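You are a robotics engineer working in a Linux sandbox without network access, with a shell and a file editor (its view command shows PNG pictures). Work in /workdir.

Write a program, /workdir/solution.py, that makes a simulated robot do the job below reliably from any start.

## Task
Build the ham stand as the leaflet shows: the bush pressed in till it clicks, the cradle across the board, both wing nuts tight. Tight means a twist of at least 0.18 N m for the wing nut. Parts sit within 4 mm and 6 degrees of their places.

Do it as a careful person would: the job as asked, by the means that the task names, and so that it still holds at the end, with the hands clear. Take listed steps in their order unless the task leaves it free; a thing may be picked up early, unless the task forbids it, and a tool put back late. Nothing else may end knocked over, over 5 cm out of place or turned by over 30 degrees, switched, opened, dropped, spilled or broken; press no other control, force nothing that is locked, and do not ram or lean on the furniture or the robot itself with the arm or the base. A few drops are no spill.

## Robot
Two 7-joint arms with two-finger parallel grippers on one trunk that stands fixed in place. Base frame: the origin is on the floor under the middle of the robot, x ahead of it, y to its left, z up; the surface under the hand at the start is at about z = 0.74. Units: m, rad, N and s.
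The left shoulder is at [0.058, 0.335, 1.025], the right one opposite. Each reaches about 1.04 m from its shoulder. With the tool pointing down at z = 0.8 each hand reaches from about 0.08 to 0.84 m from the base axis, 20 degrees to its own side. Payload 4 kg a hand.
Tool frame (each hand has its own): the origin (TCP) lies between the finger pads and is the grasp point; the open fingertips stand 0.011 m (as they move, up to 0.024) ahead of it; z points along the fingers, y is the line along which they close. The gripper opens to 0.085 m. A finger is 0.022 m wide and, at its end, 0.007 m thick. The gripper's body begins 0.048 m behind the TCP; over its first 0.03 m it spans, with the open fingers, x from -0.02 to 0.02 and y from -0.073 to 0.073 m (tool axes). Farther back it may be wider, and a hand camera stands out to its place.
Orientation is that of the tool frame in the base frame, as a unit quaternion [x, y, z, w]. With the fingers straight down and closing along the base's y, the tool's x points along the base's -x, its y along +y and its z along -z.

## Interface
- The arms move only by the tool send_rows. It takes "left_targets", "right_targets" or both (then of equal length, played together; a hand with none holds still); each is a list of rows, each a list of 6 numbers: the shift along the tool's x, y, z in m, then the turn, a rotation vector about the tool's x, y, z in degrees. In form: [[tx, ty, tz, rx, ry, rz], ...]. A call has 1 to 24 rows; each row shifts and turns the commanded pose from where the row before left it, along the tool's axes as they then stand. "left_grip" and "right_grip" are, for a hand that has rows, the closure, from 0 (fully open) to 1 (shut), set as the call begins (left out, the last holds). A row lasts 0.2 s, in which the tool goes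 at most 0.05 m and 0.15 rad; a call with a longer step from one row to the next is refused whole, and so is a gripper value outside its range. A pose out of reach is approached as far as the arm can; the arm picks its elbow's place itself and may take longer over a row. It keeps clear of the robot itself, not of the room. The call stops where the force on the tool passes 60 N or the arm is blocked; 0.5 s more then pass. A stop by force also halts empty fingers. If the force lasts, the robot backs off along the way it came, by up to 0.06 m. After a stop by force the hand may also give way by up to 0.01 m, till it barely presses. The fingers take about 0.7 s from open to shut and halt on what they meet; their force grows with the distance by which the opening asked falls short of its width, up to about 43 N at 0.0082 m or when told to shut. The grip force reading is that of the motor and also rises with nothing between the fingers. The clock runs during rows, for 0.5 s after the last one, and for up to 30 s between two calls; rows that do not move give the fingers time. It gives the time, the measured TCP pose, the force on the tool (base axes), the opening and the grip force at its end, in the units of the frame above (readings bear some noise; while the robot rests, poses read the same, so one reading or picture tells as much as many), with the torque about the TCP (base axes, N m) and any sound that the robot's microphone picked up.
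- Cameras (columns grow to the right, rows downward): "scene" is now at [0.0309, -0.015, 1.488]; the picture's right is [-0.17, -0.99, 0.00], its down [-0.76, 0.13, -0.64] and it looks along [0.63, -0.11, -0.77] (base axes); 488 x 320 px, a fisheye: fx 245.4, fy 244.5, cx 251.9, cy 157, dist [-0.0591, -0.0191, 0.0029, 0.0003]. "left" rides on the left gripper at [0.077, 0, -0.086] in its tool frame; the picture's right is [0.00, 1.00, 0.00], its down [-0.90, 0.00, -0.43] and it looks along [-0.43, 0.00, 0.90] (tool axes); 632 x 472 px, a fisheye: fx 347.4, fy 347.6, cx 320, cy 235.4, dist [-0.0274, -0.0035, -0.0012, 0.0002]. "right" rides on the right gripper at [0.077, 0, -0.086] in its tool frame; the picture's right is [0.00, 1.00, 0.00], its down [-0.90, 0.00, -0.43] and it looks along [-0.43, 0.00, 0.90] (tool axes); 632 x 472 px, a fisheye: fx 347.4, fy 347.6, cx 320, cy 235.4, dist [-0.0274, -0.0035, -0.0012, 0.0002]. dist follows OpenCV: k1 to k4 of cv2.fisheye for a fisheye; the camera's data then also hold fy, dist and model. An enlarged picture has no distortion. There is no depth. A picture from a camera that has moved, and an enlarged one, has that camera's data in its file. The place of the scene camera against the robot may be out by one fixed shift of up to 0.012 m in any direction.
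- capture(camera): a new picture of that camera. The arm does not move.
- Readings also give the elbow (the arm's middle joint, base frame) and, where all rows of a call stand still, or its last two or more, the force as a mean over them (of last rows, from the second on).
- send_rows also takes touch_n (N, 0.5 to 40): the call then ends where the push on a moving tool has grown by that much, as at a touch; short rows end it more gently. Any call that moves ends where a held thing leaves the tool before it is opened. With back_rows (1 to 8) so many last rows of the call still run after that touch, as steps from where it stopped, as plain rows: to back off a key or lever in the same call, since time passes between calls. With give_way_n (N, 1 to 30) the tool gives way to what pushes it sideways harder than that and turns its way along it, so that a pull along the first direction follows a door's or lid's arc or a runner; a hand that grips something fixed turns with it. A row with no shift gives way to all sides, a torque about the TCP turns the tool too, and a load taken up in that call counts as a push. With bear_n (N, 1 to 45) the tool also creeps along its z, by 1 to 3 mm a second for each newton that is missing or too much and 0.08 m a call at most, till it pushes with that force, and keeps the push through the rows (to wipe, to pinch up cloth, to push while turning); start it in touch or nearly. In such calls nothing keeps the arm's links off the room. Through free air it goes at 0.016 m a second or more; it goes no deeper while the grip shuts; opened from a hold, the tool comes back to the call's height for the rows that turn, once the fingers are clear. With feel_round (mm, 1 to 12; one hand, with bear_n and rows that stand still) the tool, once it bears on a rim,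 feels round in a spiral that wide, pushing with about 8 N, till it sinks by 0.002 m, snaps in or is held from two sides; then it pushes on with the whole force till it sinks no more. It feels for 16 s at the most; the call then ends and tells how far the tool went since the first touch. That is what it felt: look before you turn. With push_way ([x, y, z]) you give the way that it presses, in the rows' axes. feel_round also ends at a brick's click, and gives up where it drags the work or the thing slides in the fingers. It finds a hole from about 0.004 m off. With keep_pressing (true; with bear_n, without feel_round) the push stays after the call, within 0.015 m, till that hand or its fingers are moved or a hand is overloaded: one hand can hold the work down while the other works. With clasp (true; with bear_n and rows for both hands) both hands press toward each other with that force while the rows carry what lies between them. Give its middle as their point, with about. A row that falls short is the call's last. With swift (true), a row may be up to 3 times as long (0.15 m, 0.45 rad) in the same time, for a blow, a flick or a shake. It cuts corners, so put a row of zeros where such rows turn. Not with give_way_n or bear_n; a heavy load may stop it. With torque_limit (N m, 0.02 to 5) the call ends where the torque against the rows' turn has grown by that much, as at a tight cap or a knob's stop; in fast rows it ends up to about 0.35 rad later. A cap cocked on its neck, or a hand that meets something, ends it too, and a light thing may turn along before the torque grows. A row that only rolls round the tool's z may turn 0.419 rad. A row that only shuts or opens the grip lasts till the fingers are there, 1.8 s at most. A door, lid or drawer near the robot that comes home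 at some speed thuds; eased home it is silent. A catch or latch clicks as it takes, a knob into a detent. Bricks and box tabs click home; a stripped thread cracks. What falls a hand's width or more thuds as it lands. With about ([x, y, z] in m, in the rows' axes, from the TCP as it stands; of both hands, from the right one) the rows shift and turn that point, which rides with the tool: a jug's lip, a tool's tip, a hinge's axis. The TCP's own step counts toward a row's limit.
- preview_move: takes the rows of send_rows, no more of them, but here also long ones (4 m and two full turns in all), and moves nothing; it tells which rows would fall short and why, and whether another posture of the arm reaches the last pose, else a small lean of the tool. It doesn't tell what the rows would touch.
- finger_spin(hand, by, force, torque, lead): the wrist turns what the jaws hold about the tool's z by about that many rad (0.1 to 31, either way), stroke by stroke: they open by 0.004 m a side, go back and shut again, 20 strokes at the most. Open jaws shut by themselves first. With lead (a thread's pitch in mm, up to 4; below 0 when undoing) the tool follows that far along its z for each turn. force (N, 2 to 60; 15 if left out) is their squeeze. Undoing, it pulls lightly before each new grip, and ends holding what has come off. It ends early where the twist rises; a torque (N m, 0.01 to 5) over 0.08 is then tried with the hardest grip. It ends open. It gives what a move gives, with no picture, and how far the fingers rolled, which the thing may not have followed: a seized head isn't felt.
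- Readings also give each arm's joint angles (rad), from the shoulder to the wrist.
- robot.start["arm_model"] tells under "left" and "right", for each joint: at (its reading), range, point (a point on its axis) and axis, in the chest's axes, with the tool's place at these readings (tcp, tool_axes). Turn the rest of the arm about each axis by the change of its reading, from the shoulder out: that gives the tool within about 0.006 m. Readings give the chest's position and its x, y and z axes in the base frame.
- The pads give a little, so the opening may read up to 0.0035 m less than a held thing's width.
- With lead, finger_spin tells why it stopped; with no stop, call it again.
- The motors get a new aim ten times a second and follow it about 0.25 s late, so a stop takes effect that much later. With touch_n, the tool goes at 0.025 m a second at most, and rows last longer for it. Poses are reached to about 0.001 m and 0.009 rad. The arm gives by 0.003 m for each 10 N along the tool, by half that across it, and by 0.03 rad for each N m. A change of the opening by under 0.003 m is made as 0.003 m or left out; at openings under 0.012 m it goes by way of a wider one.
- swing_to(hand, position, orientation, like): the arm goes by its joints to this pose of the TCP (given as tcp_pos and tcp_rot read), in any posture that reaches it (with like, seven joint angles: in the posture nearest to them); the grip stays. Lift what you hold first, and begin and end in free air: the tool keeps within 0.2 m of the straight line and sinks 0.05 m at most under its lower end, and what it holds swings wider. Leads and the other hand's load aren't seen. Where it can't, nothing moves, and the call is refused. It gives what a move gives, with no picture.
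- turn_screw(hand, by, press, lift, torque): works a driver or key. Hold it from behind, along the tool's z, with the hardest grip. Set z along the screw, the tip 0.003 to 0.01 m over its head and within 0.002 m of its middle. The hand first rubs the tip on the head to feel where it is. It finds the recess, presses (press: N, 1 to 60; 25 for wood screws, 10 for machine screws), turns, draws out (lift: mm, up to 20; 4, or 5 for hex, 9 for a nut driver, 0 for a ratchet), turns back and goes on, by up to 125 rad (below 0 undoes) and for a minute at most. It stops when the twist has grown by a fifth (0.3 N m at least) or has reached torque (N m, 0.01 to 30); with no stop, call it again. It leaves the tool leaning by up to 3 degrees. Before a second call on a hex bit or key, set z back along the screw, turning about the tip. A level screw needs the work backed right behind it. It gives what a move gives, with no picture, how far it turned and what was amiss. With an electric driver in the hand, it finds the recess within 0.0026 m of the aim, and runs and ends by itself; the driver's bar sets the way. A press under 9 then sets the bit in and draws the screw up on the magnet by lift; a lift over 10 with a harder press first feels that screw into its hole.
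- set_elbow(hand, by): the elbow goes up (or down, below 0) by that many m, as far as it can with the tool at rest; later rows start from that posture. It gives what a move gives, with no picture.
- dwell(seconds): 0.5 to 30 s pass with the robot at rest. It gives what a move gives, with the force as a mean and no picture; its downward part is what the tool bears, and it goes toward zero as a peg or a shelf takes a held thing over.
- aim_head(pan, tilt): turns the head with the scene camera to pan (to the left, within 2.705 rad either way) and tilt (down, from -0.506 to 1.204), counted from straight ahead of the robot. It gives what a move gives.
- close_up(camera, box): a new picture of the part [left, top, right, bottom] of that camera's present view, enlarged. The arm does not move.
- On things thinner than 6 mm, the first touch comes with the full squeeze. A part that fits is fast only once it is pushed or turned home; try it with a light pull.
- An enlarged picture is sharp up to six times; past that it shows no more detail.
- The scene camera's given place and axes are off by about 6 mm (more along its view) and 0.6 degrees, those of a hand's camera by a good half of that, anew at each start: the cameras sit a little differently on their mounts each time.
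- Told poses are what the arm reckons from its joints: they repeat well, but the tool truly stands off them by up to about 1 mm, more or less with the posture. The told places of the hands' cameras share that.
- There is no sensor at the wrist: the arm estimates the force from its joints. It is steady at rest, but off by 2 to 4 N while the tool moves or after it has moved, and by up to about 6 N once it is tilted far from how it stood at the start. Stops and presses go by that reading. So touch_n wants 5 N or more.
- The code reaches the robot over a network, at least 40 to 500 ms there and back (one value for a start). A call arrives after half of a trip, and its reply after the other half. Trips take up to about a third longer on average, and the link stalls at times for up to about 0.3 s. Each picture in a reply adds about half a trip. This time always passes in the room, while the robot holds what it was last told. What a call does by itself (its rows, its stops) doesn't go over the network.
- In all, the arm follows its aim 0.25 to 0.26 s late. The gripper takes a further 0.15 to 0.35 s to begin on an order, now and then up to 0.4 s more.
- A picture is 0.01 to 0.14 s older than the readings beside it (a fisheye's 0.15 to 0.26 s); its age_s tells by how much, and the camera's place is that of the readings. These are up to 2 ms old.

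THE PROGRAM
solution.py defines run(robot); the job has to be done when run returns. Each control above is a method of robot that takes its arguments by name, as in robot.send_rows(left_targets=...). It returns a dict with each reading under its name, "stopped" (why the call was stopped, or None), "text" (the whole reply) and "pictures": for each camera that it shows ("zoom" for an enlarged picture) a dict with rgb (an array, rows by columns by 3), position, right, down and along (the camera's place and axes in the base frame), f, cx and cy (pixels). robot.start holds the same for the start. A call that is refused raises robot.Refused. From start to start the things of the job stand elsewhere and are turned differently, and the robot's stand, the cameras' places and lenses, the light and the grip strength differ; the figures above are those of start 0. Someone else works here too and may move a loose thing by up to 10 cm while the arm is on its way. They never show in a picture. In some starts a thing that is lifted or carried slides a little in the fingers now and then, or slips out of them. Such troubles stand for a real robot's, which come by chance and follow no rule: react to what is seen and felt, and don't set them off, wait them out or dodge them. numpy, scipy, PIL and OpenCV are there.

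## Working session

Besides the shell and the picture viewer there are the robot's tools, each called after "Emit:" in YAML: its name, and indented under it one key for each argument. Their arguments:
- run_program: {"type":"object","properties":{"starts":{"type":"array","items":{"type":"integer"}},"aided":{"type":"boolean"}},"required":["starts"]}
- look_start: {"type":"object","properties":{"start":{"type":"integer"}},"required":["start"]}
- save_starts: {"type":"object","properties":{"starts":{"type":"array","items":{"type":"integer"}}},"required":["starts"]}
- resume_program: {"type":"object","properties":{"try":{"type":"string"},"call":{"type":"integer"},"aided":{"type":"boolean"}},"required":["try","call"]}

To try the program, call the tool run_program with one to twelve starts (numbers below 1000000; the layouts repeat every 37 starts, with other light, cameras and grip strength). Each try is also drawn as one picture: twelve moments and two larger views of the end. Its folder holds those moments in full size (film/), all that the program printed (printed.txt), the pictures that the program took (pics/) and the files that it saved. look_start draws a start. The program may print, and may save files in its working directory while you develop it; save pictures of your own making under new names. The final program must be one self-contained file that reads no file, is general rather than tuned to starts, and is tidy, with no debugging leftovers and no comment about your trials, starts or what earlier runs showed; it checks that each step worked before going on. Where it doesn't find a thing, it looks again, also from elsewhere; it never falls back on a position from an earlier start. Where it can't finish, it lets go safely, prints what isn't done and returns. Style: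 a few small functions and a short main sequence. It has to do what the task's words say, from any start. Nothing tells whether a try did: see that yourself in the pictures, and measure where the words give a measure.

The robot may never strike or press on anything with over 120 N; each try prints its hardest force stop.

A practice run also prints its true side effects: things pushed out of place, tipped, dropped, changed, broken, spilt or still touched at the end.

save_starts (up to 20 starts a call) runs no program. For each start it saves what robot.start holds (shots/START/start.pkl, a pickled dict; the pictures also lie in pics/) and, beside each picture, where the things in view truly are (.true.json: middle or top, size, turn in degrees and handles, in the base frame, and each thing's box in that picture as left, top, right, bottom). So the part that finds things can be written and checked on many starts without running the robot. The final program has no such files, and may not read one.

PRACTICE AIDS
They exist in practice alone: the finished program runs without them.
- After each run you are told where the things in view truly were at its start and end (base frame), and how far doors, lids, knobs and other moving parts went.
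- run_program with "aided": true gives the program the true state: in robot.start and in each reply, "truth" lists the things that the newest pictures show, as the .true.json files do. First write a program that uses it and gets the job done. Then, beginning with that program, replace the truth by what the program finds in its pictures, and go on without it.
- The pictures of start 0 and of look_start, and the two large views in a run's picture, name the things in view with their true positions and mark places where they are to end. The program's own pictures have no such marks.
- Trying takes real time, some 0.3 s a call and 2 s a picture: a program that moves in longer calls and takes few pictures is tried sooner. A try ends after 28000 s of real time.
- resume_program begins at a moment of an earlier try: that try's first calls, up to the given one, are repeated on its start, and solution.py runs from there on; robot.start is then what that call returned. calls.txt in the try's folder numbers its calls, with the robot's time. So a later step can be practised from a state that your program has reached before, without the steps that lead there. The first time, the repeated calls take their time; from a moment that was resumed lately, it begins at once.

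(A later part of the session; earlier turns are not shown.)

```bash
cd /workdir; cat src/a_geom.py src/b_parts.py
```

```text
"""Builds the ham stand of the leaflet with two arms.

Every part is a small solid model. The hand cameras find a part by matching the model's edges,
once before it is taken and again in the fingers, and each fit is felt and then looked at.
Lengths are metres, except in the part drawings, which are millimetres.
"""
import heapq
from collections import namedtuple
from functools import cached_property, lru_cache
from itertools import product

import cv2
import numpy as np
from scipy import ndimage
from scipy.spatial.transform import Rotation

MM = 0.001
UP = np.array([0.0, 0.0, 1.0])
inv, norm = np.linalg.inv, np.linalg.norm


# ---------------------------------------------------------------- poses

def shift(x=0.0, y=0.0, z=0.0):
    T = np.eye(4)
    T[:3, 3] = x, y, z
    return T


def turn(axis, degrees):
    """A rotation about 'x', 'y', 'z' or a vector."""
    axis = np.eye(3)["xyz".index(axis)] if isinstance(axis, str) else axis / norm(axis)
    return twist(np.r_[0, 0, 0, axis * np.radians(degrees)])


def twist(six):
    T = shift(*six[:3])
    T[:3, :3] = cv2.Rodrigues(np.array(six[3:], float))[0]
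    return T


def untwist(T):
    return np.r_[T[:3, 3], Rotation.from_matrix(T[:3, :3]).as_rotvec()]


def carry(T, points):
    """Points moved by a pose, or by each of several poses."""
    return np.asarray(points) @ np.swapaxes(T[..., :3, :3], -1, -2) + (spot(T)[:, None] if T.ndim > 2 else spot(T))


def spot(T):
    return T[..., :3, 3]


def at(point, T):
    """The orientation of T at another point."""
    moved = T.copy()
    moved[:3, 3] = point
    return moved


def raised(T, height):
    return shift(z=height) @ T


def angle(a, b):
    return np.degrees(np.arccos(np.clip(a @ b / norm(a) / norm(b), -1, 1)))


def swivel(A, B):
    """The angle between two orientations, in degrees."""
    return np.degrees(np.arccos(np.clip((np.sum(A[:3, :3] * B[:3, :3]) - 1) / 2, -1, 1)))


def between(A, B, part):
    return at(spot(A) + part * (spot(B) - spot(A)), A @ twist(part * untwist(inv(A) @ B)))


def levelled(T, rest):
    """The orientation nearest to T's in which a thing lies the same way up as in a rest."""
    up = T[:3, :3] @ rest[2, :3]
    return at(spot(T), turn(np.cross(up, UP) + 1e-12, angle(up, UP)) @ T)


def thinned(rows, count):
    return rows[np.linspace(0, len(rows) - 1, count).astype(int)]


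def heading(vector):
    return np.degrees(np.arctan2(vector[1], vector[0]))


# ---------------------------------------------------------------- solids

class Prism:
    """A convex outline drawn out along an axis, added to a solid or cut from it."""

    def __init__(self, outline, low, high, axis="z", cut=False, taper=1.0):
        outline = np.array(outline, float)
        middle = outline.mean(0)
        order = {"z": [0, 1, 2], "x": [2, 0, 1], "y": [0, 2, 1]}[axis]
        ends = [(outline, low), (middle + (outline - middle) * taper, high)]
        self.rings = [np.c_[ring, np.full(len(ring), level)][:, order] * MM for ring, level in ends]
        a, b = self.rings
        along = np.eye(3)["xyz".index(axis)]
        normals = np.vstack([np.cross(np.roll(a, -1, 0) - a, b - a), along, along])
        anchors = np.vstack([a, a[0], b[0]])
        outward = np.sign(np.sum(normals * (anchors - np.vstack([a, b]).mean(0)), 1))
        self.normals = normals * (outward / norm(normals, axis=1))[:, None]
        self.offsets = np.sum(self.normals * anchors, 1)
        self.bounds = np.vstack([a, b]).min(0), np.vstack([a, b]).max(0)
        self.cut = cut

    def holds(self, points):
        near = np.all((points >= self.bounds[0]) & (points <= self.bounds[1]), 1)
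        near[near] = np.all(points[near] @ self.normals.T <= self.offsets, 1)
        return near

    def lines(self):
        """Each edge as its two ends and, where it only is a facet of a round face, that face's normal."""
        a, b = self.rings
        for i in range(len(a)):
            yield a[i - 1], a[i], np.zeros(3)
            yield b[i - 1], b[i], np.zeros(3)
            before, after = self.normals[(i - 1) % len(a)], self.normals[i]
            yield a[i], b[i], (before + after) / 2 if angle(before, after) < 20 else np.zeros(3)


def box(x, y, low, high, middle=(0, 0), corner=0, **more):
    arc = np.radians(np.linspace(0, 90, 7) if corner else [45])
    outline = [(middle[0] + sx * (x / 2 - corner) + corner * np.cos(a + k * np.pi / 2),
                middle[1] + sy * (y / 2 - corner) + corner * np.sin(a + k * np.pi / 2))
               for k, (sx, sy) in enumerate([(1, 1), (-1, 1), (-1, -1), (1, -1)]) for a in arc]
    return Prism(outline, low, high, **more)


def rod(diameter, low, high, middle=(0, 0), **more):
    a = np.radians(np.arange(0, 360, 12))
    return Prism(np.c_[np.cos(a), np.sin(a)] * diameter / 2 + middle, low, high, **more)


def bore(diameter, mouth, low, high):
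    """A hole with both mouths chamfered."""
    depth = (mouth - diameter) / 2
    return [rod(diameter, low - 1, high + 1, cut=True),
            rod(mouth, high + 0.01, high - depth, cut=True, taper=diameter / mouth),
            rod(mouth, low - 0.01, low + depth, cut=True, taper=diameter / mouth)]


def mirrored(outline):
    return [outline, [(-a, b) for a, b in outline]]


class Solid:
    """Prisms joined and cut in their order, with points strewn along the edges that result.

    The edges of a rounded solid only show where they are its outline.
    """

    def __init__(self, prisms, spacing, rounded=False):
        self.prisms, self.rounded = prisms, rounded
        rows = []
        for prism in prisms:
            for a, b, normal in prism.lines():
                count = max(1, round(norm(b - a) / (spacing * MM)))
                rows += [(a + (b - a) * (i + 0.5) / count, (b - a) / norm(b - a), normal) for i in range(count)]
        points, tangents, normals = (np.array(column) for column in zip(*rows))
        u = np.cross(tangents, [0.31, 0.53, 0.79])
        u /= norm(u, axis=1)[:, None]
        ring = np.radians(np.arange(2, 360, 5))[:, None, None]
        around = points + 0.1 * MM * (np.cos(ring) * u + np.sin(ring) * np.cross(tangents, u))
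        filled = self.holds(around).sum(0)
        on_skin = (filled > 4) & (filled < 68)
        keep = on_skin & (normals.any(1) | (np.abs(filled - 36) > 7))
        self.points, self.tangents, self.normals = points[keep], tangents[keep], normals[keep]
        self.low, self.high = self.points.min(0), self.points.max(0)
        self.middle, self.size = (self.low + self.high) / 2, norm(self.high - self.low)

    def holds(self, points):
        flat = points.reshape(-1, 3)
        inside = np.zeros(len(flat), bool)
        for prism in self.prisms:
            inside[prism.holds(flat)] = not prism.cut
        return inside.reshape(points.shape[:-1])

    @cached_property
    def skin(self):
        return self.strewn(max(1.5 * MM, self.size / 200))

    def strewn(self, step):
        """Points all over the surface, at most a step apart."""
        ticks = [np.linspace(a + 1e-5, b - 1e-5, int((b - a) / step) + 2) for a, b in zip(self.low, self.high)]
        grid = np.stack(np.meshgrid(*ticks, indexing="ij"), -1)
        inside = self.holds(grid)
        return np.vstack([grid[inside & ~ndimage.binary_erosion(inside)], self.points])

    def hides(self, points, eye):
        """Which points the solid hides from the eye, all in its own frame."""
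        way = (eye - points) / norm(eye - points, axis=1)[:, None]
        with np.errstate(divide="ignore", invalid="ignore"):
            ends = np.sort([(self.low - points) / way, (self.high - points) / way], 0)
        first, last = np.maximum(ends[0].max(1), 0), np.minimum(ends[1].min(1), norm(eye - points, axis=1))
        hidden = first < last
        steps = first[hidden] + 0.5 * MM + np.linspace(0, 1, 40)[:, None] ** 1.5 * (last - first)[hidden]
        hidden[hidden] = self.holds(points[hidden] + steps[..., None] * way[hidden]).any(0)
        return hidden

    def seen_from(self, eye):
        """The points and tangents of the edges and outlines that show from the eye, in its own frame."""
        way = (eye - self.points) / norm(eye - self.points, axis=1)[:, None]
        across = norm(np.cross(way, self.tangents), axis=1)
        keep = (np.abs(np.sum(way * self.normals, 1)) <= 0.105 * across) & (across > 0.3)
        if self.rounded:
            keep &= self.normals.any(1) | ~self.holds(self.points - 0.5 * MM * way)
        keep[keep] = ~self.hides(self.points[keep] + 0.15 * MM * self.normals[keep], eye)
        return self.points[keep], self.tangents[keep]


# ---------------------------------------------------------------- the gripper's shape

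def fingertip(width):
    """How far the fingertips stand ahead of the TCP at an opening."""
    return -0.033 + np.sqrt(0.057 ** 2 - (width / 2 - 0.006) ** 2)


@lru_cache(None)
def fingers(opening):
    """The fingers' outer bounds, in the tool frame, at an opening in millimetres."""
    tip, inner = fingertip(opening * MM) / MM, opening / 2
    pads = [box(22, thick, low, high, (0, side * (inner + thick / 2)))
            for thick, low, high in ((7, tip - 10, tip), (15, tip - 38, tip - 10)) for side in (1, -1)]
    link = [(inner, tip - 38), (inner + 22, tip - 38), (inner + 36, -60), (0.3 * inner + 4, -60)]
    return Solid(pads + [Prism(outline, -19, 19, "x") for outline in mirrored(link)], 4)


def pad_sides(opening):
    """The narrow sides of the two pads that face the hand's camera."""
    tip, inner = fingertip(opening * MM) / MM, opening / 2 + 1.64 - 0.0057 * opening
    return Solid([box(0.4, 4.94, tip - 38.7, tip - 5.25, (10.8, side * (inner + 2.47))) for side in (1, -1)], 1)


PALM = Solid([box(40, 146, -78, -56)], 30)
BODY = Solid([box(40, 146, -78, -48), rod(76, -140, -78), rod(94, -360, -140), box(55, 30, -120, -80, (67.5, 0)),
              box(50, 100, -175, -145, (55, 0))], 12)
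BODY_SKIN = BODY.points[~BODY.normals.any(1) | (np.arange(len(BODY.points)) % 5 == 0)]


# ---------------------------------------------------------------- the parts

FIRM = [(0, 8), (0, 14)]
FINE = [(side, bite) for side in (-6, 0, 6) for bite in (2.5, 4.5, 7, 11)]
STANDING, UPSIDE_DOWN = np.eye(4), turn("x", 180)
ON_SIDE, ON_BACK, ON_FRONT = turn("x", 90), turn("y", -90), turn("y", 90)
Pinch = namedtuple("Pinch", "point line width dislike least_bite", defaults=[0])


class Kind:
    """A sort of thing: its shape, the turns that leave it the same, the ways it can lie and be pinched.

    A pinch is a point, the line along which the jaws close, the width there and how little it is liked.
    A hold is where that point comes on the pads: how far to the side and how far behind the tips (the bite).
    The depth is how far the part slides to reach its seat, and the lean how far the hand may well tilt for that.
    """

    def __init__(self, name, tint, prisms, spacing, fold=2, flips=False, rests=(STANDING,), pinches=(), holds=FINE,
                 depth=0, rise=20, lean=30, rounded=False, threaded=False):
        self.name, self.tint, self.solid, self.lean = name, tint, Solid(prisms, spacing, rounded), lean
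        self.holds, self.depth, self.rise, self.fold, self.flips = holds, depth * MM, (depth + rise) * MM, fold, flips
        self.pinches = [Pinch(*pinch) for pinch in pinches]
        flip = shift(*self.solid.middle) @ UPSIDE_DOWN @ shift(*-self.solid.middle)
        self.twins = np.array([turn("z", 360 * k / fold) @ side for k in range(fold)
                               for side in [STANDING, flip][:1 + flips]])
        self.rests = [self.laid(rest) for rest in rests]
        self.seatings = np.array([turn("z", yaw) for yaw in range(0, 360, 30)]) if threaded else self.twins

    def laid(self, rest):
        """The pose in which the part lies that way round with its middle over the origin."""
        x, y, _ = carry(rest, self.solid.middle)
        return shift(-x, -y, -carry(rest, self.solid.points)[:, 2].min()) @ rest

    def lays(self, step):
        """For each rest, every way to lie in it over the origin, turned in steps of so many degrees."""
        spans = [360 / self.fold if abs(rest[2, 2]) > 0.9 else 180 if self.flips else 360 for rest in self.rests]
        return [np.array([turn("z", yaw) @ rest for yaw in np.arange(0, span, step)])
                for rest, span in zip(self.rests, spans)]

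    def levelled(self, T):
        """The poses nearest to T in which the part lies in each of its rests, its middle kept; the nearest first."""
        poses = [levelled(T @ shift(*self.solid.middle), rest @ twin) @ shift(*-self.solid.middle)
                 for rest, twin in product(self.rests, self.twins)]
        return sorted(poses, key=lambda pose: swivel(pose, T))

    def lookalikes(self, T):
        """The pose and those, rocked, turned over or end for end, in which the part could lie there as well."""
        poses = [T]
        for flip in (STANDING, turn("x", 180), turn("y", 180), turn("z", 180)):
            turned = T @ shift(*self.solid.middle) @ flip @ shift(*-self.solid.middle)
            for other in self.levelled(turned):
                if swivel(other, turned) < 40 and all(self.skew(other, pose) > 12 for pose in poses):
                    poses.append(other)
        return poses

    def top(self, T):
        """Some points on the faces that lie uppermost in a pose."""
        points = carry(T, thinned(self.solid.skin[:-len(self.solid.points)], 300))
        return thinned(points[~self.solid.holds(carry(inv(T), points + 2 * MM * UP))
                              & (points[:, 2] > points[:, 2].min() + MM)], 24)

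    def skew(self, A, B):
        """The angle between two poses of the part, as far as it shows."""
        return angle(A[:3, 2], B[:3, 2]) if self.fold > 2 and not self.flips else min(swivel(A @ S, B) for S in self.twins)

    @cached_property
    def grips(self):
        """The ways to hold the part: tool poses in its frame, the widths held and how little each is liked."""
        found, points = [], self.solid.strewn(4 * MM)
        for point, line, width, dislike, least in self.pinches:
            line = np.array(line) / norm(line)
            square = Rotation.align_vectors([line], [[0, 1, 0]])[0].as_rotvec()
            for roll, flip, (side, bite) in product(range(0, 360, 15), (0, 180), self.holds):
                G = shift(*np.array(point) * MM) @ twist(np.r_[0, 0, 0, square]) @ turn("y", roll) @ turn("z", flip)
                G = G @ shift(side * MM, 0, bite * MM - fingertip(width * MM))
                if bite >= least and pinchable(carry(inv(G), points), width):
                    found.append((G, width, dislike + abs(side) / 12 + 3 / bite))
        return [np.array(column) for column in zip(*found)]


def opening_for(width):
    return min(width + 9, 85)


def pinchable(points, width):
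    """Whether both pads meet some points, given in the tool frame, at a width at which nothing else does."""
    aside, behind = 11 - np.abs(points[:, 0]) / MM, (fingertip(width * MM) - points[:, 2]) / MM
    held = points[(aside > 0) & (behind > 4) & (aside + behind > 7), 1] / MM
    return min(held.max(initial=0), -held.min(initial=0)) > width / 2 - 1.2 and not any(
        shape.holds(points).any() for shape in (fingers(width + 1), fingers(opening_for(width)), BODY))


X, Y, Z = np.eye(3)
WOOD, CLAY, BRASS = (0, 0.45, -0.45, 0.1), (0.3, 1, -0.6, 0.1), (-0.05, 0.5, -3, -0.5)
STEEL, PAPER, GREEN = (-0.08, 0.08, -0.12, 0.15), (-0.1, 0.2, -0.3, 0.15), (-0.7, -0.05, -0.5, 0.1)
WING = [(6, 1.8), (14.8, 5.3), (18.8, 11.8), (17.9, 19.6), (12.2, 19.5), (6, 10)]
CRADLE_ARM = [(0, 39.3), (51.9, 74.5), (53.6, 72), (0, 35.6)]

BOARD = Kind("board", WOOD,
             [box(150, 380, -27, 0), box(60, 90, -5, 0.01, (0, 10), cut=True), rod(17.4, -19, 0.01, (0, -125), cut=True),
              *(box(17.3, 37.3, -17.3, 0.01, (x, 135), cut=True) for x in (-42, 42))], 3, fold=1)
TRAY = Kind("tray", GREEN,
            [box(329.5, 224.5, 0, 12, corner=16), box(323, 218, 12.01, 4.2, corner=13, cut=True, taper=0.98)], 6)
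LEAFLET = Kind("leaflet", PAPER, [Prism([(-96, 0), (-92, 0), (42, 265), (38, 265)], -210, 210, "y")], 8, fold=1)
HOLDER = Kind("holder", WOOD, [rod(26, 0, 18), rod(11.6, 2, 18.01, cut=True)], 2, fold=12)
DISH = Kind("dish", CLAY,
            [box(55.6, 85.4, 0.3, 19.6, corner=7.7), box(49.9, 79.6, 5, 19.61, corner=6, cut=True)], 2,
            rounded=True, depth=5,
            pinches=[((0, 0, 16), X, 56, 0), ((0, 20, 16), X, 56, 1), ((0, 41.3, 16), Y, 3, 3)])
BUSH = Kind("bush", BRASS,
            [rod(16, 0, 14), rod(30, 14, 23), *bore(10.6, 12.85, 0, 23)], 2,
            fold=12, rests=(STANDING, UPSIDE_DOWN, ON_SIDE), depth=14,
            pinches=[((0, 0, 19.5), X, 30, 0), ((0, 0, 5), X, 16, 1)])
CRADLE = Kind("cradle", STEEL,
              [rod(10, 0, 16), rod(22, 16, 38), *(Prism(arm, -10.9, 10.9, "y") for arm in mirrored(CRADLE_ARM))], 2,
              rests=(STANDING, ON_SIDE, turn("y", 56)), depth=16,
              pinches=[((0, 0, 34.5), Y, 22, 0), ((0, 0, 25), X, 22, 1), ((38, 0, 63.2), (-35, 0, 52), 3, 3)])
UPRIGHT = Kind("upright", WOOD,
               [box(16, 36, 0, 16), box(16, 56, 16, 156), rod(6, 156, 230.8, (-3, 0)),
                rod(6, 230.8, 232, (-3, 0), taper=0.6), box(6.02, 13.5, 96, 156.01, (5, 0), cut=True)], 3,
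               fold=1, rests=(STANDING, ON_BACK, ON_FRONT), holds=FIRM, depth=16, lean=60,
               pinches=[((x, 0, z), Y, 56, abs(z - 90) / 40) for x in (0, 4, -4) for z in (70, 100, 130)]
               + [((0, y, z), X, 16, abs(z - 90) / 40) for y in (-12, 12) for z in (80, 110, 140)])
BRACE = Kind("brace", WOOD,
             [box(78.8, 11.5, 0.25, 57.75)], 2,
             rounded=True, flips=True, rests=(STANDING, ON_SIDE), depth=60, rise=88, lean=22,
             pinches=[((0, 0, 50), Y, 12, 0), ((0, 0, 40), X, 79, 1), ((0, 0, 29), Z, 58, 1)])
SADDLE = Kind("saddle", WOOD,
              [box(120, 50, 0, 26), Prism([(-27.52, 26.01), (0, 10), (27.52, 26.01)], -25.01, 25.01, "y", cut=True),
               *(rod(7.4, -0.01, 26.01, (x, 0), cut=True) for x in (-45, 45))], 2,
              depth=76, pinches=[((0, 0, 9), Y, 50, 0), ((20, 0, 17), Y, 50, 1)])
SLEEVE = Kind("sleeve", STEEL,
              [rod(15, 0, 30), *bore(6.9, 8.6, 0, 30)], 1.5,
              fold=12, flips=True, rests=(STANDING, ON_SIDE), depth=50,
              pinches=[((0, 0, 22), X, 15, 0), ((0, 0, 15), X, 15, 0.5), ((4.5, 0, 15), Z, 30, 2)])
BAR = Kind("bar", STEEL,
           [box(120, 22, 0, 8), *(rod(7.8, -0.01, 8.01, (x, 0), cut=True) for x in (-45, 45))], 2,
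           flips=True, depth=20, pinches=[((x, 0, 4), Y, 22, x / 8) for x in (0, 28, 52)])
NUT = Kind("wing nut", BRASS,
           [rod(15, 0, 11), *(Prism(wing, -1.9, 1.9, "y") for wing in mirrored(WING)), *bore(6.6, 8.4, 0, 11)], 1,
           threaded=True, rests=[STANDING] + [ON_SIDE @ turn("z", roll) for roll in (17, 0, -17)],
           holds=list(product((-7, 0, 7), (2.5, 5, 8.2))), depth=6.2, rise=26, lean=60,
           pinches=[((0, 0, 8), Y, 15, 0), ((0, 0, 9), Z, 19, 2), ((0, 4.5, 5.5), Z, 11, 2)]
           + [((0, 0, 12), (1, y, 0), 37, 1, 5) for y in (0.3, 0, -0.3)])
BATTENS = {BRACE: Kind("battens", WOOD, [box(72, 6, 0, 8, (0, y)) for y in (-17, 17)], 3),
           BAR: Kind("battens", WOOD, [box(6, 30, 0, 8, (x, 0)) for x in (-24, 24)], 3)}
```

```bash
cd /workdir; cat src/d_arm.py src/e_hand.py
```

```text
# ---------------------------------------------------------------- arms

def euler_zyz(R):
    tilt = np.arccos(np.clip(R[..., 2, 2], -1, 1))
    return np.stack([np.arctan2(R[..., 1, 2], R[..., 0, 2]), tilt, np.arctan2(R[..., 2, 1], -R[..., 2, 0])], -1)


def wrapped(radians):
    return (radians + np.pi) % (2 * np.pi) - np.pi


class Arm:
    """The kinematics of one arm: where joint angles put the tool, and which angles suit a tool pose."""

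    SWIVELS = np.radians([-50, -25, 0, 25, 50])

    def __init__(self, model, chest):
        self.rest, self.limits = np.array(model["at"]), np.array(model["range"])
        self.points, self.axes = carry(chest, model["point"]), np.array(model["axis"]) @ chest[:3, :3].T
        self.axes /= norm(self.axes, axis=1)[:, None]
        self.tool = shift(*model["tcp"])
        self.tool[:3, :3] = np.array(model["tool_axes"]).T
        self.tool = chest @ self.tool
        self.shoulder = np.r_[self.points[0, :2], self.points[1, 2]]
        ends = np.array([self.points[1], self.points[3], self.points[5], spot(self.tool)])
        links = np.vstack([UP, np.diff(ends, axis=0)])
        self.lengths = norm(links[1:], axis=1)
        self.signs = np.ones(7)
        self.signs[::2] = np.sign(np.sum(links * self.axes[::2], 1))
        self.roll = turn("z", -heading(self.tool_pose(np.zeros((1, 7)))[0, :3, 0]))[:3, :3]

    def tool_pose(self, angles):
        R, p = np.eye(3), np.zeros(3)
        for point, axis, change in zip(self.points, self.axes, (angles - self.rest).T):
            step = Rotation.from_rotvec(change[:, None] * axis).as_matrix()
            R, p = R @ step, p + np.einsum("...ij,...j->...i", R, point - step @ point)
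        T = np.tile(np.eye(4), (len(angles), 1, 1))
        T[:, :3, :3], T[:, :3, 3] = R, p
        return T @ self.tool

    def postures(self, poses):
        """For tool poses (n): joint angles (n, k, 7) with the elbow up, and how awkward each is (inf: impossible).

        It is awkward for a joint to be near its stop, and for the wrist to be near where the other arm waits.
        """
        upper, fore, hand = self.lengths
        way = poses[:, :3, 3] - hand * poses[:, :3, 2] - self.shoulder
        apart = norm(way[:, :2] - [0.34, -2.25 * self.shoulder[1]], axis=1)[:, None]
        span = norm(way, axis=1)[:, None]
        way = (way / span)[:, None]
        bend = np.arccos(np.clip((span ** 2 - upper ** 2 - fore ** 2) / (2 * upper * fore), -1, 1))
        lift = np.arctan2(fore * np.sin(bend), upper + fore * np.cos(bend))[..., None]
        level = np.cross(UP, way)
        level /= norm(level, axis=-1, keepdims=True)
        hinge = np.cos(self.SWIVELS)[:, None] * level + np.sin(self.SWIVELS)[:, None] * np.cross(way, level)
        frames = []
        for tip in (lift, lift - bend[..., None]):
            z = np.cos(tip) * way + np.sin(tip) * np.cross(way, hinge)
            frames.append(np.stack([np.cross(hinge, z), hinge, z], -1))
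        wrist = euler_zyz(np.swapaxes(frames[1], -1, -2) @ poses[:, None, :3, :3] @ self.roll)
        trunk = np.concatenate([euler_zyz(frames[0]), np.broadcast_to(bend[..., None], wrist[..., :1].shape)], -1)
        flipped = wrist * [1, -1, 1] + [np.pi, 0, np.pi]
        angles = wrapped(np.concatenate([np.concatenate([trunk, w], -1) for w in (wrist, flipped)], 1)) * self.signs
        room = np.minimum(angles - self.limits[:, 0], self.limits[:, 1] - angles)
        tight = np.maximum(0, 1 - room / [0.5, 0.5, 0.5, 0.9, 1.2, 0.45, 0.6])
        cost = (3 * tight ** 2).sum(-1) + 0.4 * np.tile(self.SWIVELS, 2) ** 2
        cost += np.maximum(0, 1 - np.abs(angles[..., 5]) / 0.35) + np.maximum(0, 0.36 - apart) * 20
        return angles, np.where(np.all(room > [0.2, 0.1, 0.2, 0.3, 0.3, 0.1, 0.2], -1) & (apart > 0.25), cost, np.inf)

    def posture(self, poses, near):
        """The joint angles for the first of some poses that are most like given ones, and how awkward they get."""
        angles, cost = self.postures(np.array(poses))
        cost = cost.max(0)
        best = np.argmin(np.minimum(cost, 9) + 5 * np.abs(angles[0] - near).sum(1))
        return angles[0, best], cost[best]

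    def choices(self, poses, near):
        """For each way round of the wrist that suits all of some poses: angles for the first and their awkwardness."""
        angles, cost = self.postures(np.array(poses))
        cost = cost.max(0)
        order = cost + 0.2 * np.abs(angles[0] - near).sum(1)
        bests = [half[order[half].argmin()] for half in np.arange(len(cost)).reshape(2, -1)]
        return [(angles[0, k], cost[k]) for k in sorted(bests, key=order.__getitem__) if np.isfinite(cost[k])]


# ---------------------------------------------------------------- the things on the table

TABLE, TRAY_FLOOR = 0.74, 0.744


class Thing:
    """A thing of some kind at a pose; a part also has a seat on the board and the parts that bear it there."""

    def __init__(self, kind, seat=None, bearers=(), pose=None):
        self.kind, self.seat, self.bearers, self.pose = kind, seat, bearers, pose
        self.seated, self.fast, self.shunned = False, kind not in (BUSH, NUT), []

    @property
    def done(self):
        return self.seated and self.fast

    @property
    def points(self):
        return carry(self.pose, self.kind.solid.points)

    @property
    def middle(self):
        return carry(self.pose, self.kind.solid.middle)

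    @property
    def shapes(self):
        return [] if self.pose is None else [(self.kind.solid, self.pose)]


class Relief:
    """The height of whatever stands on the table, to the millimetre; a low layer leaves out what only hangs over it."""

    CORNER, SHAPE, LOW = np.array([0.1, -0.9]), (1200, 1800, 2), TABLE + 0.097

    def __init__(self, things):
        shapes = [shape for thing in things for shape in thing.shapes]
        self.blockers = [(solid, T) for solid, T in shapes if solid is not TRAY.solid]
        self.maps = {0: np.full(self.SHAPE, TABLE, np.float32)}
        for points in (carry(T, solid.skin) for solid, T in shapes):
            for layer in (1, 0)[:1 + (points[:, 2].min() < self.LOW + 3 * MM)]:
                np.maximum.at(self.maps[0][..., layer], self.cells(points), points[:, 2].astype(np.float32))

    def cells(self, points):
        return tuple(np.clip((points[..., i] - self.CORNER[i]) / MM, 0, self.SHAPE[i] - 1).astype(np.int32) for i in (0, 1))

    def height(self, points, margin=1):
        """The greatest height within a margin (mm) of each point."""
        if margin not in self.maps:
            self.maps[margin] = cv2.dilate(self.maps[0], np.ones((2 * margin + 1,) * 2, np.uint8))
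        return self.maps[margin][(*self.cells(points), (points[..., 2] > self.LOW).astype(np.int32))]

    def room(self, poses, points, margin):
        """For each pose, how far the points that it carries stay above everything within the margin."""
        points = carry(poses.astype(np.float32), points.astype(np.float32))
        return (points[..., 2] - self.height(points, margin)).min(-1)


class Trouble(Exception):
    """A step did not go as it should, and some things may not be where they are thought to be."""

    def __init__(self, what, *doubts):
        super().__init__(what)
        self.doubts = doubts


# ---------------------------------------------------------------- hands

CAMERA = shift(0.077, 0, -0.086) @ turn("y", -25.56) @ turn("z", 90)
DOWN = turn("y", 180)
EMPTY = 0.6 * MM
DICE = np.random.default_rng(0)
PLAIN_EXITS = list(product((0, 0.05), (0, 0.03, 0.07, 0.12, 0.18, 0.25), [0]))
ALL_EXITS = list(product((0, 0.02, 0.04, 0.09), (0, 0.05, 0.11, 0.19), (0, -0.08, 0.08)))
Station = namedtuple("Station", "pose angles toll")


def backed(T, distance):
    return T @ shift(z=-distance)


def straight(A, B):
    """Some poses on the straight way from one to another."""
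    return np.array([between(A, B, part) for part in np.linspace(0, 1, int(norm(spot(B) - spot(A)) / (10 * MM)) + 9)])


class Hand:
    """One arm with its gripper and camera. It keeps its measured pose and what it holds."""

    def __init__(self, robot, name):
        self.robot, self.name, start = robot, name, robot.start
        chest = shift(*start["chest position"])
        chest[:3, :3] = np.array(start["chest axes"]).T
        self.arm, self.lens, self.mount = Arm(start["arm_model"][name], chest), start["pictures"][name], CAMERA
        self.side = np.sign(self.arm.shoulder[1])
        self.home = shift(*self.arm.shoulder + [0.36, 0.1 * self.side, 0.06]) @ turn("z", 180) @ DOWN
        self.load, self.in_hand, self.origin, self.heard, self.refusals = None, None, None, "", []
        self.stand, self.drift, self.cramped = self.home, np.eye(4), False
        self.note(start)

    @property
    def fingers(self):
        return fingers(round(self.width / MM))

    @property
    def shapes(self):
        return [(self.fingers, self.pose), (BODY, self.pose)]

    @property
    def here(self):
        return Station(self.pose, self.angles, 0)

    def note(self, reply):
        """Takes in the readings."""
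        rot, place, self.angles, self.width, self.force = (np.array(reply[f"{self.name}_{key}"]) for key in (
            "tcp_rot", "tcp_pos", "joint angles", "width", "wrist_force"))
        self.pose, self.reply = twist(np.r_[place, Rotation.from_quat(rot).as_rotvec()]), reply
        self.heard += "".join(line for line in reply["text"].splitlines() if line.startswith("heard"))
        self.parted = "left the tool" in str(reply.get("stopped"))
        if self.load:
            self.load.pose = self.pose @ self.in_hand
            if self.width < EMPTY or self.parted:
                raise Trouble(f"the {self.load.kind.name} slipped", self.load)

    def hold(self, pose):
        """Notes where the load is."""
        self.in_hand, self.load.pose = inv(self.pose) @ pose, pose

    def reached(self, T):
        return not self.reply["stopped"] and norm(spot(T) - spot(self.pose)) < 15 * MM

    def targets(self, rows):
        return {self.name + "_targets": np.c_[np.array(rows)[:, :3], np.degrees(np.array(rows)[:, 3:])].tolist()}

    def send(self, rows, **options):
        self.note(self.robot.send_rows(**self.targets(rows), **options))

    def glide(self, *poses, pace=30 * MM, wary=False, **options):
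        """Goes straight from pose to pose, by so much a row, if wary only where in reach; gives whether it got there."""
        path = [self.pose]
        for A, B in zip((self.pose, *poses), poses):
            count = int(max(norm(spot(B) - spot(A)) / pace, swivel(A, B) / 7)) + 1
            path += [between(A, B, (step + 1) / count) for step in range(count)]
        for first in range(0, len(path) - 1, 24):
            leg = path[first:first + 25]
            rows = [untwist(inv(a) @ b) for a, b in zip(leg, leg[1:])]
            if wary and "fall short" in self.robot.preview_move(**self.targets(rows))["text"]:
                trace("declined", first, len(path))
                return False
            self.send(rows, **options)
            if not self.reached(leg[-1]):
                self.cramped = "out of reach" in self.reply["text"]
                return False
        return True

    def go(self, *poses, **options):
        if not (self.glide(*poses, **options) or self.parted and self.glide(*poses, **options)):
            raise Trouble(f"the {self.name} arm was held up")

    def roll(self, degrees, pace, **options):
        count = int(abs(degrees) / pace) + 1
        self.send([np.radians([0, 0, 0, 0, 0, degrees / count])] * count, **options)

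    def open(self, opening):
        """Sets the opening, in millimetres."""
        if abs(self.width / MM - opening) > 1.5 or not opening:
            self.send([np.zeros(6)], **{self.name + "_grip": float(max(0, 1 - opening / 85.3))})

    def settle(self):
        self.note(self.robot.dwell(seconds=0.5))

    def hull(self):
        """Points on the hand and its load, in the tool frame."""
        load = carry(self.in_hand, self.load.kind.solid.points[::3]) if self.load else np.zeros((0, 3))
        return np.vstack([self.fingers.points, BODY_SKIN, load])

    def is_free(self, path, relief, least):
        """Whether a path is no tighter than its ends, of which the last has some room."""
        rooms = [relief.room(path, hull, margin) for hull, margin in ((self.hull(), 0), (self.hull(), 3), (BODY_SKIN, 9))]
        return all(room[-1] > least and room.min() >= min(room[[0, -1]].min(), 5 * MM) - 1e-4 for room in rooms)

    def can_glide(self, A, B, relief, near, least=-np.inf):
        """Whether the straight way is free, and in reach in about the posture that the arm has."""
        path = straight(A, B)
        angles, cost = self.arm.posture(thinned(path[:0:-1], 8), near)
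        return np.isfinite(cost) and np.abs(angles - near).max() < 1.5 and self.is_free(path, relief, least)

    def arc(self, first, last, count):
        """The tool's poses while the joints turn evenly from one station to another."""
        part = np.linspace(0, 1, count)[:, None]
        path = self.arm.tool_pose(first.angles + part * (last.angles - first.angles))
        ends = [np.r_[spot(T) - spot(P), untwist(T @ inv(P))[3:]] for T, P in ((first.pose, path[0]), (last.pose, path[-1]))]
        return np.array([nudged(T, mend) for T, mend in zip(path, (1 - part) * ends[0] + part * ends[1])])

    def can_swing(self, first, last, relief):
        path = self.arc(first, last, 30)
        stray = norm(spot(path) - np.linspace(spot(first.pose), spot(last.pose), 30), axis=1).max()
        sinks = path[[0, -1], 2, 3].min() - path[:, 2, 3].min()
        return stray < 0.19 and sinks < 0.045 and relief.room(path, self.hull()[::2], 20).min() > 20 * MM

    def withdrawn(self, T, height):
        """The pose raised, and drawn towards the shoulder as far as the arm's length asks."""
        way = spot(backed(raised(T, height), self.arm.lengths[2])) - self.arm.shoulder
        excess = norm(way[:2]) - np.sqrt(max(0.71 ** 2 - way[2] ** 2, 0))
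        return shift(*-way[:2] / norm(way[:2]) * np.clip(excess, 0, height), height) @ T

    @cached_property
    def stations(self):
        """Easy postures high over the table, to swing by."""
        places = self.arm.shoulder + np.array([[0.3, 0.08, -0.05], [0.32, -0.1, -0.05]]) * [1, self.side, 1]
        trunks = self.arm.postures(np.array([at(place, DOWN) for place in places]))[0][:, 2, :4]
        wrists = [(0, 1.3), (0, 0.6), *product((-1.5, 1.5), (-1, -0.45, 0.45, 1))]
        angles = np.array([np.r_[trunk, wrist, roll] for trunk, wrist, roll in product(trunks, wrists, (-2, 0, 2))])
        return [Station(T, q, 0) for T, q in zip(self.arm.tool_pose(angles), angles)]

    def exits(self, T, angles, relief, moves, toll=0):
        """Stations with room to swing that are a straight way off a pose: back, up and to the side."""
        poses = [shift(y=aside) @ self.withdrawn(backed(T, back), up) for back, up, aside in moves]
        roomy = relief.room(np.array(poses), self.hull(), 20) > 21 * MM
        return [Station(T, angles, toll)] * int(roomy[0]) + [
            Station(P, self.arm.posture([P], angles)[0], toll + 0.8 + 7 * norm(spot(P) - spot(T)))
            for P, free in zip(poses[1:], roomy[1:]) if free and self.can_glide(T, P, relief, angles)]

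    def route(self, starts, goals, relief):
        """The quickest chain of swings from a start to a goal, as its stations; empty where there is none."""
        def time(a, b):
            return 2 + 3 * np.abs(a.angles - b.angles).max() + b.toll

        stations = goals + self.stations + starts
        ahead = [0] * len(goals) + [min(time(a, goal) for goal in goals) for a in stations[len(goals):]]
        heap, done = [(a.toll, a.toll, [i]) for i, a in enumerate(starts, len(stations) - len(starts))], set()
        for _ in range(1500):
            if not heap:
                break
            _, spent, way = heapq.heappop(heap)
            leg = [stations[i] for i in way[-2:]]
            if way[-1] in done or len(leg) > 1 and (self.refused(*leg) or not self.can_swing(*leg, relief)):
                continue
            if way[-1] < len(goals):
                return [stations[i] for i in way]
            done.add(way[-1])
            for i, b in enumerate(goals + self.stations):
                heapq.heappush(heap, (spent + time(leg[-1], b) + ahead[i], spent + time(leg[-1], b), way + [i]))
        return []

    def refused(self, a, b):
        return any(np.abs(np.r_[a.angles, b.angles] - swing).max() < 0.3 for swing in self.refusals)

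    def way_to(self, T, postures, relief):
        """The stations that lead to a pose in one of some postures; empty where there are none."""
        for moves in (PLAIN_EXITS, ALL_EXITS):
            goals = [goal for angles, cost in postures for goal in self.exits(T, angles, relief, moves, 3 * cost)]
            way = goals and self.route(self.exits(self.pose, self.angles, relief, moves), goals, relief)
            if way:
                break
        return way

    def travel(self, T, relief, then=()):
        """Goes through free air to a pose, in a posture that also suits those that follow; gives whether it could."""
        self.stand, self.drift = T, np.eye(4)
        for _ in range(12):
            if self.cramped:
                self.ease(relief)
            postures = self.arm.choices([T, *then], self.angles)
            alike = postures and np.abs(postures[0][0] - self.angles).max() < 0.7
            if alike and self.can_glide(self.pose, T, relief, self.angles):
                self.go(T)
                return True
            way = self.way_to(T, postures, relief)
            if way:
                self.approach(way[0].pose)
                if all(self.cross(station) for station in way[1:]):
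                    self.approach(T)
                    return True
            elif not (self.cornered(relief) and self.wriggle(relief)):
                trace("noway", len(postures))
                break
        return False

    def cornered(self, relief):
        """Whether no route leads to the easy stations."""
        return not self.route(self.exits(self.pose, self.angles, relief, ALL_EXITS), self.stations, relief)

    def wriggle(self, relief):
        """Glides to some pose nearby that has more room and suits the arm better; gives whether it found one."""
        poses = np.array([nudged(self.pose, six) for six in DICE.uniform(-1, 1, (600, 6)) * np.repeat([0.12, 0.6], 3)])
        angles, cost = self.arm.postures(poses)
        cost = (cost + np.abs(angles - self.angles).max(2)).min(1) - 20 * np.minimum(relief.room(poses, self.hull(), 20), 0.15)
        trace("wriggle", self.name, self.angles, spot(self.pose), np.sort(cost)[:3])
        return any(self.is_free(straight(self.pose, T), relief, 6 * MM) and self.glide(T, wary=True, touch_n=12)
                   for T in poses[np.argsort(cost)[:100]])

    def ease(self, relief):
        """Frees an arm that has fallen short: swings it to an easier posture, or else wriggles."""
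        poses = [self.withdrawn(self.pose, up) for up in (0, 0.05, 0.1)]
        easy = [Station(T, angles, 0) for T in poses for angles, _ in self.arm.choices([T], self.angles)]
        trace("ease", self.name, self.angles, spot(self.pose), len(easy))
        if not any(self.can_swing(self.here, station, relief) and self.swing(station) for station in easy):
            self.wriggle(relief)
        self.cramped = False

    def approach(self, T):
        if norm(spot(T) - spot(self.pose)) > 3 * MM:
            self.go(T)

    def reach(self, T, relief, then=()):
        if not self.travel(T, relief, then):
            raise Trouble(f"the {self.name} arm finds no free way")

    def park(self, relief):
        """Goes aside with the fingers down, turned as the wrist likes it."""
        poses = np.array([self.home @ turn("z", yaw) for yaw in range(0, 360, 30)])
        angles, cost = self.arm.postures(poses)
        self.reach(poses[(cost + np.abs(angles - self.angles).max(2)).min(1).argmin()], relief)

    def swing(self, station):
        """Goes to a station by the joints; gives whether the robot took that on."""
        trace("swing", self.name, self.angles, station.angles)
        try:
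            self.note(self.robot.swing_to(hand=self.name, position=spot(station.pose).tolist(), like=station.angles.tolist(),
                                          orientation=Rotation.from_matrix(station.pose[:3, :3]).as_quat().tolist()))
        except self.robot.Refused:
            return False
        if self.reply["stopped"]:
            raise Trouble(f"the {self.name} arm was held up")
        return True

    def cross(self, station):
        """Swings to a station or, if that is declined, glides along the same arc; gives whether it got there."""
        start, steps = self.here, int(np.abs(station.angles - self.angles).max() / 0.1) + 2
        if not self.swing(station):
            self.glide(*self.arc(start, station, steps)[1:], wary=True)
            trace("arc", self.angles, six(inv(station.pose) @ self.pose), self.reply["stopped"])
        if self.reached(station.pose) and swivel(self.pose, station.pose) < 5:
            return True
        self.refusals.append(np.r_[start.angles, station.angles])
        return False

    def view(self, points, blockers=(), widest=330):
        """An enlarged picture round some points, in which the fingers and other shapes may be in the way."""
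        self.settle()
        picture = close_up(self.robot, self.name, self.lens, carry(inv(self.pose @ self.mount), points), widest)
        self.pose = at(spot(self.pose), camera_pose(picture) @ inv(CAMERA))
        return View(picture, self.drift @ self.pose @ self.mount, [(self.fingers, self.pose), (PALM, self.pose), *blockers])

    def calibrate(self):
        """Finds how the camera sits on the hand from where it sees the finger pads."""
        views, pads = [], []
        for opening in (21, 76):
            self.open(opening)
            self.settle()
            pads.append(pad_sides(self.width / MM))
            corners = carry(inv(CAMERA), pads[-1].points)
            views.append(View(close_up(self.robot, self.name, self.lens, corners, 330, 30), np.eye(4)))
        T, match, _ = fit(views, pads, inv(CAMERA), freedom(3, 0.3))
        if match > 0.6:
            self.mount = inv(T)
        return match


def camera_pose(picture):
    T = shift(*picture["position"])
    T[:3, :3] = Rotation.from_matrix(np.array([picture[axis] for axis in ("right", "down", "along")]).T).as_matrix()
    return T


def close_up(robot, camera, lens, points, widest, border=12):
    """The camera's enlarged picture round points that are given in its own frame."""
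    aside = norm(points[:, :2], axis=1, keepdims=True) + 1e-9
    off_axis = np.arctan2(aside, points[:, 2:])
    pixels = lens["f"] * points[:, :2] / aside * off_axis * (1 + lens["dist"][0] * off_axis ** 2) + [lens["cx"], lens["cy"]]
    size = np.array(lens["rgb"].shape[1::-1])
    low, high = np.clip(pixels.min(0), 0, size), np.clip(pixels.max(0), 0, size)
    side = np.clip((high - low).max() + 2 * border, size[0] / 6, min(widest, size[1]))
    corner = np.clip((low + high - side) / 2, 0, size - side)
    return robot.close_up(camera=camera, box=np.r_[corner, corner + side].astype(int).tolist())["pictures"]["zoom"]
```

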